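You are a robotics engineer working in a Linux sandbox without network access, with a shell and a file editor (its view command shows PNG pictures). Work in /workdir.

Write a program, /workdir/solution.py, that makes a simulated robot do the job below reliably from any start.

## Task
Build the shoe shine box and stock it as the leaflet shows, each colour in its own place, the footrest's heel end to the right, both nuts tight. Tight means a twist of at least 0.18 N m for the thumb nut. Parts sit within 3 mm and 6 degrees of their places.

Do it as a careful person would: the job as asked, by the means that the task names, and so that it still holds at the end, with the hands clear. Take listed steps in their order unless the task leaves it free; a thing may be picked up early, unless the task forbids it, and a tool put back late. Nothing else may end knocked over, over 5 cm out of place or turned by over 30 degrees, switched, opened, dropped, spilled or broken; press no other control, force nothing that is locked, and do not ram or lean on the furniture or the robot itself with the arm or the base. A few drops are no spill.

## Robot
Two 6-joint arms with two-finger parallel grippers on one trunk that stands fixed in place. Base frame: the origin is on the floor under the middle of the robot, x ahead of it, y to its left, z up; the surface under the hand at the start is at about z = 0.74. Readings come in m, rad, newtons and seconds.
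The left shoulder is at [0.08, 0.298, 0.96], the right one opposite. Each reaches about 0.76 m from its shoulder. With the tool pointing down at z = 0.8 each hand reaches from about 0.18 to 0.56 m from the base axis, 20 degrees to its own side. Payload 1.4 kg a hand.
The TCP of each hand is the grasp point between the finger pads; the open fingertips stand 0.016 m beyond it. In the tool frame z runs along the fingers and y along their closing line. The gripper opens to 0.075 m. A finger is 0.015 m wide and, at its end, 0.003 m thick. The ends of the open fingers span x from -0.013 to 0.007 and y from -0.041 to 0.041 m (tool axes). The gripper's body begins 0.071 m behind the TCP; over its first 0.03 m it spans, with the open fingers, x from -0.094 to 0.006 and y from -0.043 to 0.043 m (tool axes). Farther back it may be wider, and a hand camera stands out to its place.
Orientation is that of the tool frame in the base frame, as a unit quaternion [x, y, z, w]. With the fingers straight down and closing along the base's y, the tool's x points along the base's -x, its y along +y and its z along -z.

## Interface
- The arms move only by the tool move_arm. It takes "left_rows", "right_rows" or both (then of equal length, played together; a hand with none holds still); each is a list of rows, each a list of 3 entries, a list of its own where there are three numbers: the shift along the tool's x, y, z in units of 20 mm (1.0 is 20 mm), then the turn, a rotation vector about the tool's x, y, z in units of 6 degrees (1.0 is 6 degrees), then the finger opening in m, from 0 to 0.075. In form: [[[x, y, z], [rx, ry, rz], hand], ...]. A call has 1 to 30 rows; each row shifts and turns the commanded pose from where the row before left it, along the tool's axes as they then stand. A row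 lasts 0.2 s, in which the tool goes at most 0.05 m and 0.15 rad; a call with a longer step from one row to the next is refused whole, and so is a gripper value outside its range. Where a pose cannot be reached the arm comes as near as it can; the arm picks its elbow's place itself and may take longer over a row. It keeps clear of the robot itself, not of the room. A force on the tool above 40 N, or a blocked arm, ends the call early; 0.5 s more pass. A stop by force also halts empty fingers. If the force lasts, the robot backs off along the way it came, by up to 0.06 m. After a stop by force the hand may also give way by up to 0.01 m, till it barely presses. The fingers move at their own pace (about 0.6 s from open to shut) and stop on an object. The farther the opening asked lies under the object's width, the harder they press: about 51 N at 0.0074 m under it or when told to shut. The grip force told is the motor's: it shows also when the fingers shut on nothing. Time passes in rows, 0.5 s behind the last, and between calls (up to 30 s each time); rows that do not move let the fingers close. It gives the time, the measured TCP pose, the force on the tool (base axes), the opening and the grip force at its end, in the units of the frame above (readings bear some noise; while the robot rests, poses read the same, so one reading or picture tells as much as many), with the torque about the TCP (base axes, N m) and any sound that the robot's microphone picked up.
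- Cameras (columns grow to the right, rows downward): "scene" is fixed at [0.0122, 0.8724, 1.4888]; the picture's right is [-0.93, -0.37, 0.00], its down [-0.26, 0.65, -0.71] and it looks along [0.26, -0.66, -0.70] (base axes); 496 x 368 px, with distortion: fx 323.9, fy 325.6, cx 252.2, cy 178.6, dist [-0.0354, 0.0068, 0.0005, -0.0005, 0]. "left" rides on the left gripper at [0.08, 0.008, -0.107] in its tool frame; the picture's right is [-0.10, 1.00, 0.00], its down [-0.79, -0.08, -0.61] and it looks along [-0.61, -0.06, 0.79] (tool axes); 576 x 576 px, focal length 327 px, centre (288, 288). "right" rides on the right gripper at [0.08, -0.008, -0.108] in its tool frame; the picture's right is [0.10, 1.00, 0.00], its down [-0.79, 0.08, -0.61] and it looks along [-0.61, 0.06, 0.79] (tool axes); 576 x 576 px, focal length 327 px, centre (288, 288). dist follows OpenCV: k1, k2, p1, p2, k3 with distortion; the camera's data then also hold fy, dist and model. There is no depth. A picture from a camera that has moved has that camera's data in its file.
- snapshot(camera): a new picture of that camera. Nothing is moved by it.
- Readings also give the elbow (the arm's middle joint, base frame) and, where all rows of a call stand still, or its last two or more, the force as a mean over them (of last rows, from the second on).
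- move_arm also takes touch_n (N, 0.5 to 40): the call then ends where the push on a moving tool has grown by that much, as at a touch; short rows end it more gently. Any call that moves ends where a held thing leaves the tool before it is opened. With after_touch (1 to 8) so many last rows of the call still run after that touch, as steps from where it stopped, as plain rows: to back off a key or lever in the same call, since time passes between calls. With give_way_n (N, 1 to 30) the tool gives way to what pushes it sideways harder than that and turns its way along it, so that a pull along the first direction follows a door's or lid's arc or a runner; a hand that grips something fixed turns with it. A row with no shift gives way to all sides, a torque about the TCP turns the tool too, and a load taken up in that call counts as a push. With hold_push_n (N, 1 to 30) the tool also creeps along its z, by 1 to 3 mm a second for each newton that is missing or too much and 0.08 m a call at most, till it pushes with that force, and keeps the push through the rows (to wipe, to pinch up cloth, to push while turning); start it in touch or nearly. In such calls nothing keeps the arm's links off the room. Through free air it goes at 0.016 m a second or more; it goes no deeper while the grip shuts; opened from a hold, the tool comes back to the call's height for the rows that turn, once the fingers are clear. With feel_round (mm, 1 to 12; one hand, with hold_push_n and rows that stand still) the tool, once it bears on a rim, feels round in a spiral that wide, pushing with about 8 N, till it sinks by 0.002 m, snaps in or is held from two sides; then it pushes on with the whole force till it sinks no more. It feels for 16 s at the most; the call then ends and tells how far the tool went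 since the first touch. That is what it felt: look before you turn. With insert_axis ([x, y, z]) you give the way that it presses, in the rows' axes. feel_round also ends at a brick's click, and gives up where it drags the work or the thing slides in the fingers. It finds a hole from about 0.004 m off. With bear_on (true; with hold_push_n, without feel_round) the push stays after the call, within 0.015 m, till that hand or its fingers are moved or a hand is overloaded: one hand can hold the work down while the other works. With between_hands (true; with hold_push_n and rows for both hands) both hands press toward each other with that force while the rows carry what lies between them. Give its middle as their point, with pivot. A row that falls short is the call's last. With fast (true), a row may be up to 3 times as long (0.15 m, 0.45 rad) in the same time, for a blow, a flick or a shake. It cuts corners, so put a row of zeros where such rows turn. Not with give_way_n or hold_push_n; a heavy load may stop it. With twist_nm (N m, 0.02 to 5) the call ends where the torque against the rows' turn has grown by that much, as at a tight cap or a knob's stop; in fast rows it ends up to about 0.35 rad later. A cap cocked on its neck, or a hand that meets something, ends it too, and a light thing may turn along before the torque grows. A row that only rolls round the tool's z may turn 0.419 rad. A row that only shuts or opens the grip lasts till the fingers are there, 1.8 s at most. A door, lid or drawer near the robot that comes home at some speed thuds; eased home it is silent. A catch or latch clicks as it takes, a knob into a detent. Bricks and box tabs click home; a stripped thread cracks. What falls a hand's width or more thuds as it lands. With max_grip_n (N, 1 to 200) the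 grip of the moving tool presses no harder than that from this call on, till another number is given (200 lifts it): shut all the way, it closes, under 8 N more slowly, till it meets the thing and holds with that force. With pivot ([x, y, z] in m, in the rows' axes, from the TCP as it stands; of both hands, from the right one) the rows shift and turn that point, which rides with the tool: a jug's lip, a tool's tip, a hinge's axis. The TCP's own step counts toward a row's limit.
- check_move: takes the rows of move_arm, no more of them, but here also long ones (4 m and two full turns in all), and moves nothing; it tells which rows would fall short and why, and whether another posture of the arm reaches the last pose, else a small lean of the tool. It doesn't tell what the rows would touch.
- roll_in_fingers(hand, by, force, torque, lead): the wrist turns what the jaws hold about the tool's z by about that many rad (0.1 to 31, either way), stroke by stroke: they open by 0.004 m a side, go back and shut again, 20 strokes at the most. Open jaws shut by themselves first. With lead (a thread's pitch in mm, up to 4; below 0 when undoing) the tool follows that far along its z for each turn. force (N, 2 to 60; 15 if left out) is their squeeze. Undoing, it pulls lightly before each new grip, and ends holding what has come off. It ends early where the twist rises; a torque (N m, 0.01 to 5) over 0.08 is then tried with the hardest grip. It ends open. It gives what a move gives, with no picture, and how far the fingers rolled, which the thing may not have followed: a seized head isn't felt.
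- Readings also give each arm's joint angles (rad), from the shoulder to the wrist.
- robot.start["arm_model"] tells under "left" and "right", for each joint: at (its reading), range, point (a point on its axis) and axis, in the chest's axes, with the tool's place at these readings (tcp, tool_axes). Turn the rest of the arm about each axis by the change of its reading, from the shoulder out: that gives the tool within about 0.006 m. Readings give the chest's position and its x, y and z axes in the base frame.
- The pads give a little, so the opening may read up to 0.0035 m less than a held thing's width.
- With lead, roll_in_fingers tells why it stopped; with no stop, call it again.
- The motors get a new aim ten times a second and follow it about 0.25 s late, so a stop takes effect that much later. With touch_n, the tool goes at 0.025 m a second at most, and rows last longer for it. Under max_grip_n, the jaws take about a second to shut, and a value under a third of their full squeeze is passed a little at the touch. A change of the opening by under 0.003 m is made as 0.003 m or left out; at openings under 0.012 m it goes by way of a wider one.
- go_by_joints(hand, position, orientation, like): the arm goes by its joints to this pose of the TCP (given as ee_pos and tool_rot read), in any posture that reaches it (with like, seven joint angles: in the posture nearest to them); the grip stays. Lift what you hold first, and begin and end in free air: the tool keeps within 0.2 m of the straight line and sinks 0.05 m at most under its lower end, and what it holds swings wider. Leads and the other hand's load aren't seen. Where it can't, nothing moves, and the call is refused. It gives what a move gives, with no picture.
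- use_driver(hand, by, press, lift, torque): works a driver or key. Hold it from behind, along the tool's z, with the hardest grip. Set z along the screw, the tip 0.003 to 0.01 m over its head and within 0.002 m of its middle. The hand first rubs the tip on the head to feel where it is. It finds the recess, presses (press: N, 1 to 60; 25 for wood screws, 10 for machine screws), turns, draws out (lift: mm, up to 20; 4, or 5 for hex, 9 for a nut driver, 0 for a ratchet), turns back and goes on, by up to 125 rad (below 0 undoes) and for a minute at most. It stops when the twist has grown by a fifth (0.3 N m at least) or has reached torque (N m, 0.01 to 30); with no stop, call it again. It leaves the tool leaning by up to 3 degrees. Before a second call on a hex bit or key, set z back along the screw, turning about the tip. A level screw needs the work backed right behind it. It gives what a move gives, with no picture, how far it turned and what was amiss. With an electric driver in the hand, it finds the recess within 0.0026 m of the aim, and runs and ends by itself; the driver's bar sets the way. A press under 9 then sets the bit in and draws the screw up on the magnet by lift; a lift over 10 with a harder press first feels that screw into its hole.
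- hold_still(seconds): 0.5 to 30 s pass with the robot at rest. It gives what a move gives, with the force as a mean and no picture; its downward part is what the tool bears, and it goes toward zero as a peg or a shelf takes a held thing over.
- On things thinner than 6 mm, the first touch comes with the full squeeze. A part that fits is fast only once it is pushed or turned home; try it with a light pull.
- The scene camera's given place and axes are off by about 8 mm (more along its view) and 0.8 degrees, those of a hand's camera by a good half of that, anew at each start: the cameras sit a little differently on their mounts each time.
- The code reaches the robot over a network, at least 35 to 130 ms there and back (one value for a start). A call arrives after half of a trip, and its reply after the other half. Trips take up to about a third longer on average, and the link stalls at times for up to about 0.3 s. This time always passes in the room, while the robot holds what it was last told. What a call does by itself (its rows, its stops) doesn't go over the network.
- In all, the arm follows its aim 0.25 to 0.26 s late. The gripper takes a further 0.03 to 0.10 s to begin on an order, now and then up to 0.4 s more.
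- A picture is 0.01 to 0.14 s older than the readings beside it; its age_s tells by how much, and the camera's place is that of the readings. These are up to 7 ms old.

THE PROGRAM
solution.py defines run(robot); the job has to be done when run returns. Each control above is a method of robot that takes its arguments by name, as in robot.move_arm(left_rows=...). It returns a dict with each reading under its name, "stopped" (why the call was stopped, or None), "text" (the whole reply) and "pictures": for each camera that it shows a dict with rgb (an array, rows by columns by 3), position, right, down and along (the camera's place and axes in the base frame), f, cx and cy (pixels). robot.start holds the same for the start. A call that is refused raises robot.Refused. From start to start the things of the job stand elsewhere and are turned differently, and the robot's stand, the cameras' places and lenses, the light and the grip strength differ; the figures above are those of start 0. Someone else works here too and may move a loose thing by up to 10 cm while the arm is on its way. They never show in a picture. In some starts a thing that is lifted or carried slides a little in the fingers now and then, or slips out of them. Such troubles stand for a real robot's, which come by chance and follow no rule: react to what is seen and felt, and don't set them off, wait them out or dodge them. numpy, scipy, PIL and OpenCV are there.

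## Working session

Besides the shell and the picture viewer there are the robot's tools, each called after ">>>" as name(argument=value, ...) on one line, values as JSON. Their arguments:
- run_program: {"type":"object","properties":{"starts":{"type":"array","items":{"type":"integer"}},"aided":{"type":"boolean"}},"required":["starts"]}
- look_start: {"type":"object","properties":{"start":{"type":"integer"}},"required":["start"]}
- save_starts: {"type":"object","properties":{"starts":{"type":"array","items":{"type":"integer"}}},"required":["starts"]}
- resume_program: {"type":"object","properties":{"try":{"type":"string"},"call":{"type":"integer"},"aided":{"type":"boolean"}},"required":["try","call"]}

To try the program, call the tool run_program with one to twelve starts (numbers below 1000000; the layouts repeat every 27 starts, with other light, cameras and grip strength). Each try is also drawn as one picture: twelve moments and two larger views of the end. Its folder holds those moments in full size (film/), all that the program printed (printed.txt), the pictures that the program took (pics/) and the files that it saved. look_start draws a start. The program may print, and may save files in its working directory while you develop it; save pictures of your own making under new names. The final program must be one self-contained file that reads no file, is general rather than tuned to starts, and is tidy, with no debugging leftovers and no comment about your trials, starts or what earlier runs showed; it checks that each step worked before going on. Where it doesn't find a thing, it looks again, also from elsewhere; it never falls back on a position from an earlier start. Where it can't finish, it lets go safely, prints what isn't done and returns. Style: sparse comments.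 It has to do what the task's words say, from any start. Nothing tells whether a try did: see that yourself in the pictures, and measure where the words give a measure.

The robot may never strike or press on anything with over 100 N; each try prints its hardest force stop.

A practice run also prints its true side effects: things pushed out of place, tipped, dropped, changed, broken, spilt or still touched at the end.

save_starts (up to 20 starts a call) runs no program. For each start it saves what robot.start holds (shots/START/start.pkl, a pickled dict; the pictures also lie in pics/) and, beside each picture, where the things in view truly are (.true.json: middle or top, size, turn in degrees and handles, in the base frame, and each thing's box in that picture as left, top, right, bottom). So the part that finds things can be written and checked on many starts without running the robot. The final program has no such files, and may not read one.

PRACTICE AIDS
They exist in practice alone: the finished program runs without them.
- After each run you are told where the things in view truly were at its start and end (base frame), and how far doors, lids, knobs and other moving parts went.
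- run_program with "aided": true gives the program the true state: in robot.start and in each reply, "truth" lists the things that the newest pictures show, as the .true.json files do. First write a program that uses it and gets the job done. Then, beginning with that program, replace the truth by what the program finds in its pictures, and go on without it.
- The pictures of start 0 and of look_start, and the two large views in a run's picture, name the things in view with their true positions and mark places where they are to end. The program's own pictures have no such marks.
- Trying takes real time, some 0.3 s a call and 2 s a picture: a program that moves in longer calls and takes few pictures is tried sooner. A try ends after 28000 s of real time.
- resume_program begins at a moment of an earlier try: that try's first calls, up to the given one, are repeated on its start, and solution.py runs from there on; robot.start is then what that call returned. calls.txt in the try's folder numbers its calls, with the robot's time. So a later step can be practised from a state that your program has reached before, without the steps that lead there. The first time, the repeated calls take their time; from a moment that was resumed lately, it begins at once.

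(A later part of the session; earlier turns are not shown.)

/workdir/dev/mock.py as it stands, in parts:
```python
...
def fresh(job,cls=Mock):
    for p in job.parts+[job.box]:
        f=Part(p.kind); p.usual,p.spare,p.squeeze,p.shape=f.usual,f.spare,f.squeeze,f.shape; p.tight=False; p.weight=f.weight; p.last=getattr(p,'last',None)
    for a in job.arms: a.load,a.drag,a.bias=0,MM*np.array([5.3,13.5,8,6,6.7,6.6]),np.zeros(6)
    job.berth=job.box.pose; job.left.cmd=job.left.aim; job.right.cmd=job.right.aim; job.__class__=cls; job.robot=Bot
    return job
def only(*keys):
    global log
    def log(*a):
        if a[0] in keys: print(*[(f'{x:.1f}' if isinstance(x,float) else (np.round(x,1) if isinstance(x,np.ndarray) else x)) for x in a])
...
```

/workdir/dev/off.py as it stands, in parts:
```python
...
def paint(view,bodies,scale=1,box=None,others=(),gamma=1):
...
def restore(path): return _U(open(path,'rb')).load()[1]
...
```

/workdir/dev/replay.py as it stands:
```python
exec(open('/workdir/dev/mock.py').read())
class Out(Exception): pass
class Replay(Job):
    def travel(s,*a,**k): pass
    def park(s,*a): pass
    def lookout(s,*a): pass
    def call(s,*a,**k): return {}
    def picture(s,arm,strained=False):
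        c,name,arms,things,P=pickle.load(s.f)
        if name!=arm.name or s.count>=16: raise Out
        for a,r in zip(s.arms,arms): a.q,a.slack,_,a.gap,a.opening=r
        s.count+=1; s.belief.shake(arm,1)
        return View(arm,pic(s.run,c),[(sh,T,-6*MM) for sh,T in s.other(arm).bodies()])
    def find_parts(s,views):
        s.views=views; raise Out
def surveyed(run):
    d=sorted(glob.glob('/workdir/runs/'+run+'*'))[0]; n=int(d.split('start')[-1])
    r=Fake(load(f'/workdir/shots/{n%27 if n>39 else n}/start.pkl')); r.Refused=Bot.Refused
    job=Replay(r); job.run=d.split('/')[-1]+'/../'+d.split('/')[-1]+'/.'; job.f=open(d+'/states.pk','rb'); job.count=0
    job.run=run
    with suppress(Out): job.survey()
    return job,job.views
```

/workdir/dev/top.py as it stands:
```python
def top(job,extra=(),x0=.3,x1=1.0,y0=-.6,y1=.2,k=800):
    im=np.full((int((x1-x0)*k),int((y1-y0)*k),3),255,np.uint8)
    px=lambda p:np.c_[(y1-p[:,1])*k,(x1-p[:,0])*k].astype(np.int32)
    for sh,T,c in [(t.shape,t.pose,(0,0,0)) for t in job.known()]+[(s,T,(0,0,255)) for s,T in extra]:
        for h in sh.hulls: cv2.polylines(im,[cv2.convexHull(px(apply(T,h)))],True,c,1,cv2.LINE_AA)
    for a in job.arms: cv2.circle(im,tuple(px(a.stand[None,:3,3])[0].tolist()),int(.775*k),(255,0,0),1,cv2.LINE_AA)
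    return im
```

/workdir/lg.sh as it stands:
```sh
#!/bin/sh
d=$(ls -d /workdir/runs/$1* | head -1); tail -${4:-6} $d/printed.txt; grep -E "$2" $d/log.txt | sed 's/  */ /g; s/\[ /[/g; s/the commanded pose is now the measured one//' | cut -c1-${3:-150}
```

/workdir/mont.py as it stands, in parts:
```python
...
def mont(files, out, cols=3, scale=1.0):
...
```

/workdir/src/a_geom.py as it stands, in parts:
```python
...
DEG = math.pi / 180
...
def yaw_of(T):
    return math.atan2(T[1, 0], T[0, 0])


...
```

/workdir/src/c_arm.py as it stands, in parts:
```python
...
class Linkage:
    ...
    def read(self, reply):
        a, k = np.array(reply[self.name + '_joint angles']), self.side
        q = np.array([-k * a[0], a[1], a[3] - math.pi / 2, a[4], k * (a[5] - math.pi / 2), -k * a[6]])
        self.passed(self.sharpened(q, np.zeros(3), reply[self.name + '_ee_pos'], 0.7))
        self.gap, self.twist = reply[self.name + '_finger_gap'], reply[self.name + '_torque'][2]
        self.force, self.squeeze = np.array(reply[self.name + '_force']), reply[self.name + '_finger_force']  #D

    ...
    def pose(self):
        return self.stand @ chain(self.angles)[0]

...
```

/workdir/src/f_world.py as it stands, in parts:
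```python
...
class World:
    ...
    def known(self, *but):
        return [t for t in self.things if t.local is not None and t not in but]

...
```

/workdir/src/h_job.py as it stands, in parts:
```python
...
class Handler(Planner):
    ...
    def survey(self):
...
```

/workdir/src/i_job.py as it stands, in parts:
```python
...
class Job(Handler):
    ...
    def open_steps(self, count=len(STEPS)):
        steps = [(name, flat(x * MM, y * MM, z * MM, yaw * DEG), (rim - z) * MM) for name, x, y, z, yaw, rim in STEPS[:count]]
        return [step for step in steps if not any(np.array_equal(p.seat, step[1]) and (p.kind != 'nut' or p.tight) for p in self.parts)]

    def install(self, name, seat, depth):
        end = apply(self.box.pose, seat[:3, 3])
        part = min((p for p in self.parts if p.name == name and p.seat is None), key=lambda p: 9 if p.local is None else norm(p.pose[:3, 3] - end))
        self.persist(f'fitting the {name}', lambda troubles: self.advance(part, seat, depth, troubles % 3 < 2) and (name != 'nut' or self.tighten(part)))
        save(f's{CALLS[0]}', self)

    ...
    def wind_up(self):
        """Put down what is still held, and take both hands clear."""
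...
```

```bash
cd /workdir; grep -H "TROUBLE\|said" runs/027_*/log.txt | cut -c1-200; ./lg.sh 027_start17 "box off|path|dragged|gripped" 120 1; ./lg.sh 027_start20 "box off|path|dragged|gripped" 120 1; cat > dev/plans.py <<'EOF'
exec(open('/workdir/dev/mock.py').read())
out=[]
def log(*a):
    if a[0]=='PLAN':
        _,name,merit,arm,g,w,tilt,skew,spot,taker=a
        if merit<1.0 or max(map(abs,skew))>5 or taker: out.append(f'{name}:{merit:.1f}{arm[0]} x{g[0]:.0f} t{tilt:.0f} {skew if any(skew) else ""}{"*" if spot is not False else ""}')
        out.append(None)
    elif a[0] in('PUSH','PULL'): out.append(f'{a[0]} {a[1]} {np.round(a[-1][[0,1,5]])}')
    elif a[0] in('TROUBLE','PLAN none'): out.append(' '.join(a))
for run in sys.argv[1:]:
    job=fresh(restore(sorted(glob.glob(f'/workdir/runs/{run}/box.pk'))[0])); t=time.time(); out.clear()
    try:
        for step in job.open_steps()[slice(*eval(os.environ.get('S','0,99')))]: job.install(*step)
        job.wind_up()
    except Lost as e: out.append('LOST '+str(e))
    print(run,out.count(None),'legs',job.n,'calls',round(time.time()-t),'cpu |','; '.join(list(dict.fromkeys(o for o in out if o))),flush=True)
EOF
export OMP_NUM_THREADS=1 OPENBLAS_NUM_THREADS=1; (timeout 560 python3 dev/plans.py 027_start{6,8,10,13,15,16} > tmp/p1.txt 2>&1 &  timeout 560 python3 dev/plans.py 027_start{17,19,20,21,22,24} > tmp/p2.txt 2>&1; wait); cat tmp/p1.txt tmp/p2.txt | cut -c1-700
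```

```text
63 calls; missing []
[40] box off [-62.2 -22.5 0. 0. 0. -68.6]
[40] path 9 16.0 left 10 4 9
[44] gripped 8.9 54.0 [-0.8 -0.5 1.2 0.6 -0.3 -0.6]
[45] dragged [-24.7 -16.9 0.7 -23. 84.3 -92.9] [1.5 4. 0.2]
[46] dragged [-5.8 6.5 0.9 -14.5 103.7 -25.2] [1.3 2.7 -0.2]
[47] dragged [0.3 6.1 0.5 -7. 107.8 5.2] [2.6 -0.1 0.1]
[52] box off [-12.2 5.6 0. 0. 0. 63.6]
[52] path 10 15.0 left 10 4 10
[56] gripped 8.9 53.9 [-2.2 0.1 -0.4 -0.3 7.2 -1.6]
[57] dragged [-12.7 -9.3 0.2 -7.4 36.2 -22.7] [2.3 2.2 0.1]
[58] dragged [-2.9 -2.8 0.4 -15. 48.6 -33.4] [2.2 4.5 0.9]
[59] dragged [-1.1 3.3 0.5 -13.2 54.1 -14.9] [1.7 2.4 -0.3]
[63] box off [-6.3 3.8 0. 0. 0. -23.4]
51 calls; missing []
[39] box off [-122.4 -63.8 0. 0. 0. -449.6]
[39] path 17 0.0 left 10 5 17
[44] gripped 8.8 56.9 [0.8 -0.9 0.6 -3.1 -2.7 -2.9]
[45] dragged [-22.5 -2.8 -1.4 -0.3 81.2 -76.3] [5.9 0.2 -2.8]
[46] dragged [-4.1 -2.9 1. 9.5 93.2 -48. ] [1.1 0.4 -2.9]
[47] dragged [0.5 0.3 1.3 12.4 93.4 4.2] [0.9 0.3 -1.8]
[51] box off [0. 0. 0. 0. 0. 0.]
027_start6 21 legs 458 calls 10 cpu | 
027_start8 22 legs 487 calls 12 cpu | blue carton:0.8r x32 t42 (-12, 0)*
027_start10 20 legs 446 calls 9 cpu | 
027_start13 22 legs 489 calls 17 cpu | blue carton:1.0r x32 t35 (-12, 0)*
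027_start15 20 legs 458 calls 9 cpu | 
027_start16 20 legs 479 calls 9 cpu | 
027_start17 22 legs 496 calls 16 cpu | blue carton:0.3r x5 t42 (-12, 18)*; green carton:1.0r x-17 t35 (12, 0)*
027_start19 20 legs 453 calls 9 cpu | 
027_start20 22 legs 473 calls 11 cpu | 
027_start21 21 legs 464 calls 15 cpu | PUSH green carton [  29.   35. -305.]; green carton:0.6r x-18 t49 (12, 0)*
027_start22 24 legs 509 calls 20 cpu | PUSH blue carton [ 45.   8. 305.]; blue carton:0.1r x40 t56 (12, 0)*
027_start24 21 legs 495 calls 12 cpu | PUSH green carton [  40.  -27. -691.]; green carton:0.3r x-34 t56 (12, 0)*
```

```bash
cd /workdir && grep -H "saved box" runs/027_*/log.txt; ls -l --time-style=full-iso runs/027_*/log.txt | awk '{print $7,$9}' | sort; nproc; cat > tmp/t.py <<'EOF'
exec(open('/workdir/dev/mock.py').read())
exec(open('/workdir/dev/top.py').read())
only();ims=[]
for r in (17,20,21,22,24,19):
    job=fresh(restore(f'runs/027_start{r}/box.pk'));ims.append(top(job,x0=.15,x1=.9,y0=-.6,y1=.55,k=520))
mont(ims,'/workdir/tmp/a.png',2,1)
EOF
export OMP_NUM_THREADS=1 OPENBLAS_NUM_THREADS=1; timeout 200 python3 tmp/t.py
```

```text
runs/027_start10/log.txt:[52] saved box 142s cpu 15s
runs/027_start13/log.txt:[49] saved box 128s cpu 16s
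runs/027_start15/log.txt:[51] saved box 175s cpu 17s
runs/027_start16/log.txt:[51] saved box 178s cpu 18s
runs/027_start17/log.txt:[63] saved box 189s cpu 21s
runs/027_start19/log.txt:[50] saved box 181s cpu 17s
runs/027_start20/log.txt:[51] saved box 153s cpu 19s
runs/027_start21/log.txt:[49] saved box 187s cpu 19s
runs/027_start22/log.txt:[50] saved box 180s cpu 20s
runs/027_start24/log.txt:[50] saved box 188s cpu 22s
runs/027_start6/log.txt:[49] saved box 176s cpu 19s
runs/027_start8/log.txt:[51] saved box 172s cpu 17s
09:04:55.744806770 runs/027_start13/log.txt
09:05:09.104807333 runs/027_start10/log.txt
09:05:20.076807796 runs/027_start20/log.txt
09:05:55.984809310 runs/027_start15/log.txt
09:05:56.344809326 runs/027_start17/log.txt
09:06:02.332809578 runs/027_start19/log.txt
09:06:07.348809790 runs/027_start21/log.txt
09:06:07.684809804 runs/027_start8/log.txt
09:06:09.552809883 runs/027_start24/log.txt
09:06:11.264809955 runs/027_start6/log.txt
09:06:11.860809980 runs/027_start16/log.txt
09:06:16.396810171 runs/027_start22/log.txt
2
```

View /workdir/tmp/a.png

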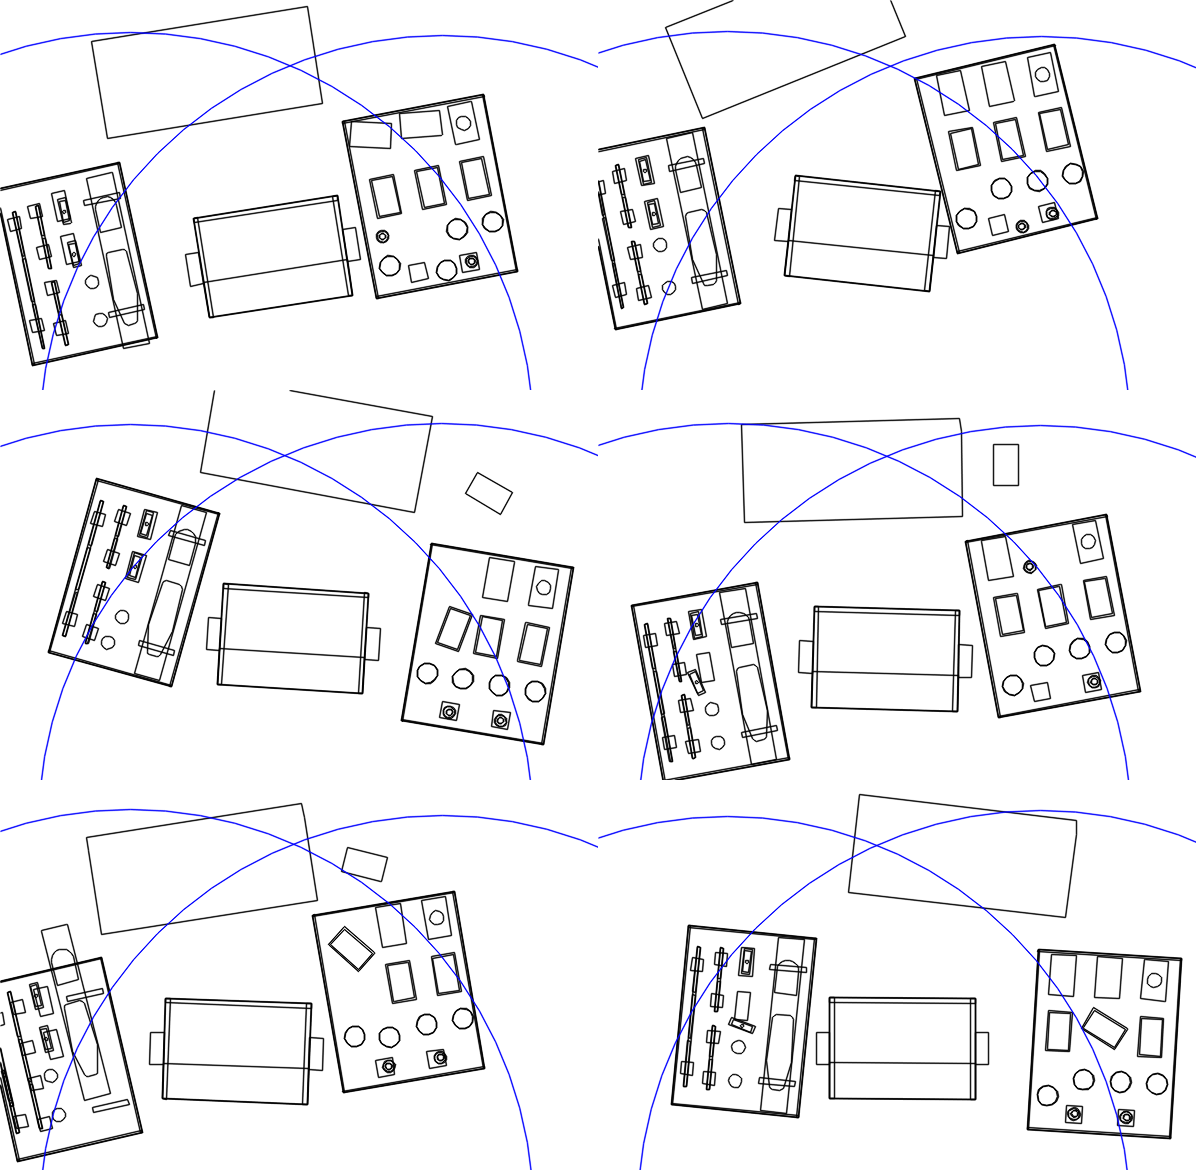

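```bash
cd /workdir && for s in 17 24; do ./lg.sh 027_start$s "\] tray|leaflet|track left parts" 130 1 | head -16; done; grep -h "\] leaflet" runs/027*/log.txt | sed 's/  */ /g'; cat > tmp/t.py <<'EOF'
exec(open('/workdir/dev/replay.py').read())
only();ims=[]
for r in (17,24):
    job,views=surveyed(f'027_start{r}');j2=restore(f'runs/027_start{r}/survey.pk')
    print(job.trays[0].pose[:3,3]*1e3,yaw_of(job.trays[0].pose)/DEG,[p.pose[:3,3]*1e3 for p in j2.parts if p.kind=='upright'],j2.box.pose[:3,3]*1e3)
    ims+=[paint(v,[(t.shape,t.pose) for t in j2.known()]) for v in views[12:]]
mont(ims,'/workdir/tmp/a.png',4,.7)
EOF
export OMP_NUM_THREADS=1 OPENBLAS_NUM_THREADS=1; timeout 200 python3 tmp/t.py
```

```text
63 calls; missing []
[20] tray q 0.64 n 237 [382.6 393.2 741.4] 11.0
[20] tray q 0.52 n 187 [297. 376.5 742.5] 11.9
[20] tray q 0.40 n 249 [389.5 357.3 740.8] 9.7
[20] tray q 0.68 n 399 [525.4 -278.2 740.4] 11.6
[20] tray q 0.46 n 320 [461.1 -291.4 739.8] 11.7
[20] tray q 0.38 n 309 [366.4 -310.7 739.2] 11.6
[20] track left parts tray q 0.84 n 47 s 9 [10.9 12.8 0.2 0.4 -0.2 20.8]
[20] track left parts tray q 0.42 n 74 s 29 [-4.4 0.9 1.6 1.4 0.9 2.8]
[20] track left parts tray q 0.05 n 38 s 2 [0.7 -0.3 -0.5 -0.3 -0.4 0.3]
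[20] track left parts tray q 0.33 n 65 s 42 [3.1 -1.2 -2.1 -2.2 0.5 -6.7]
[20] leaflet q 0.70 n 792 [218.2 22. 2.4] [0.4 -1.5 -2.5]
[40] track left parts tray q 0.83 n 47 s 1 [0.3 0.2 0. 0.2 -0.3 -0.5]
[40] track left parts tray q 0.20 n 74 s 3 [0.6 0.1 -0.5 0. -0.9 -0.5]
[40] track left parts tray q 0.03 n 38 s 1 [0.5 -0. -0.3 -0.1 -0.3 -0.1]
[40] track left parts tray q 0.27 n 65 s 23 [1.3 -0.8 -1.1 -1. 0.2 -2.4]
50 calls; missing []
[20] tray q 0.58 n 196 [374. 442. 739.7] 11.5
[20] tray q 0.54 n 208 [338.8 433.6 738.5] 11.9
[20] tray q 0.46 n 207 [386.2 380.2 739.6] 11.6
[20] tray q 0.64 n 411 [492.7 -223.9 739.6] 9.7
[20] tray q 0.47 n 335 [418.7 -237.9 737.7] 9.7
[20] tray q 0.41 n 358 [479.4 -157.1 740.7] 9.7
[20] track left parts tray q 0.80 n 80 s 10 [-14.9 -8. -0.1 0.1 -0. 33.6]
[20] track left parts tray q 0.59 n 30 s 26 [1.5 2.5 -0.2 1. -0.6 -7. ]
[20] track left parts tray q 0.37 n 64 s 7 [1.2 0.9 -0.6 -0.4 0.1 1.6]
[20] track left parts tray q 0.43 n 58 s 12 [1.7 1.4 0.1 0.7 -0.5 -0.4]
[20] leaflet q 0.69 n 612 [206. -10.9 3.8] [0.2 -1. -2.6]
[38] track left parts tray q 0.79 n 80 s 11 [-0. -0.4 -0.7 0.1 -0.9 1.7]
[38] track left parts tray q 0.60 n 30 s 4 [0.2 0.5 0.1 0.4 -0.1 -0.7]
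[38] track left parts tray q 0.28 n 64 s 2 [-0. 0.2 -0.4 -0.2 -0. 0.4]
[38] track left parts tray q 0.42 n 58 s 12 [0.9 0.8 0.5 1.5 -1. -1.3]
[20] leaflet q 0.74 n 950 [245. -29.8 3.9] [-0.3 -0.9 -0.3]
[20] leaflet q 0.69 n 974 [254.9 0.3 2.5] [ 0.4 -1.3 -5. ]
[20] leaflet q 0.72 n 753 [245.5 -80.6 2.8] [-0.1 -1.1 7.6]
[20] leaflet q 0.69 n 899 [233.2 81.4 2.2] [-0.3 -0.9 -7.5]
[20] leaflet q 0.70 n 792 [218.2 22. 2.4] [ 0.4 -1.5 -2.5]
[20] leaflet q 0.66 n 801 [251.1 -50.9 2.3] [ 0.5 -1.3 -2.2]
[20] leaflet q 0.70 n 734 [222.6 0.2 3.7] [ 0.6 -0.7 9.3]
[20] leaflet q 0.72 n 760 [230.3 48.1 2.7] [-0.5 -1. 2.1]
[20] leaflet q 0.60 n 872 [254.4 0.4 3.4] [ 0.5 -0.8 -8.8]
[20] leaflet q 0.69 n 612 [206. -10.9 3.8] [ 0.2 -1. -2.6]
[20] leaflet q 0.62 n 866 [255.6 -37.3 3.2] [-0.3 -0.7 5.9]
[20] leaflet q 0.75 n 768 [252. -29.4 3.7] [-0.4 -0.9 5.7]
[392.9  403.66 739.36] 12.244476506405201 [array([411.44, 406.8 , 746.04]), array([493.99, 425.66, 746.74])] [471.6   52.79 740.  ]
[363.07 435.24 739.56] 13.029108705196645 [array([485.13, 480.31, 744.4 ]), array([401.65, 461.02, 744.15])] [495.25 122.6  740.  ]
```

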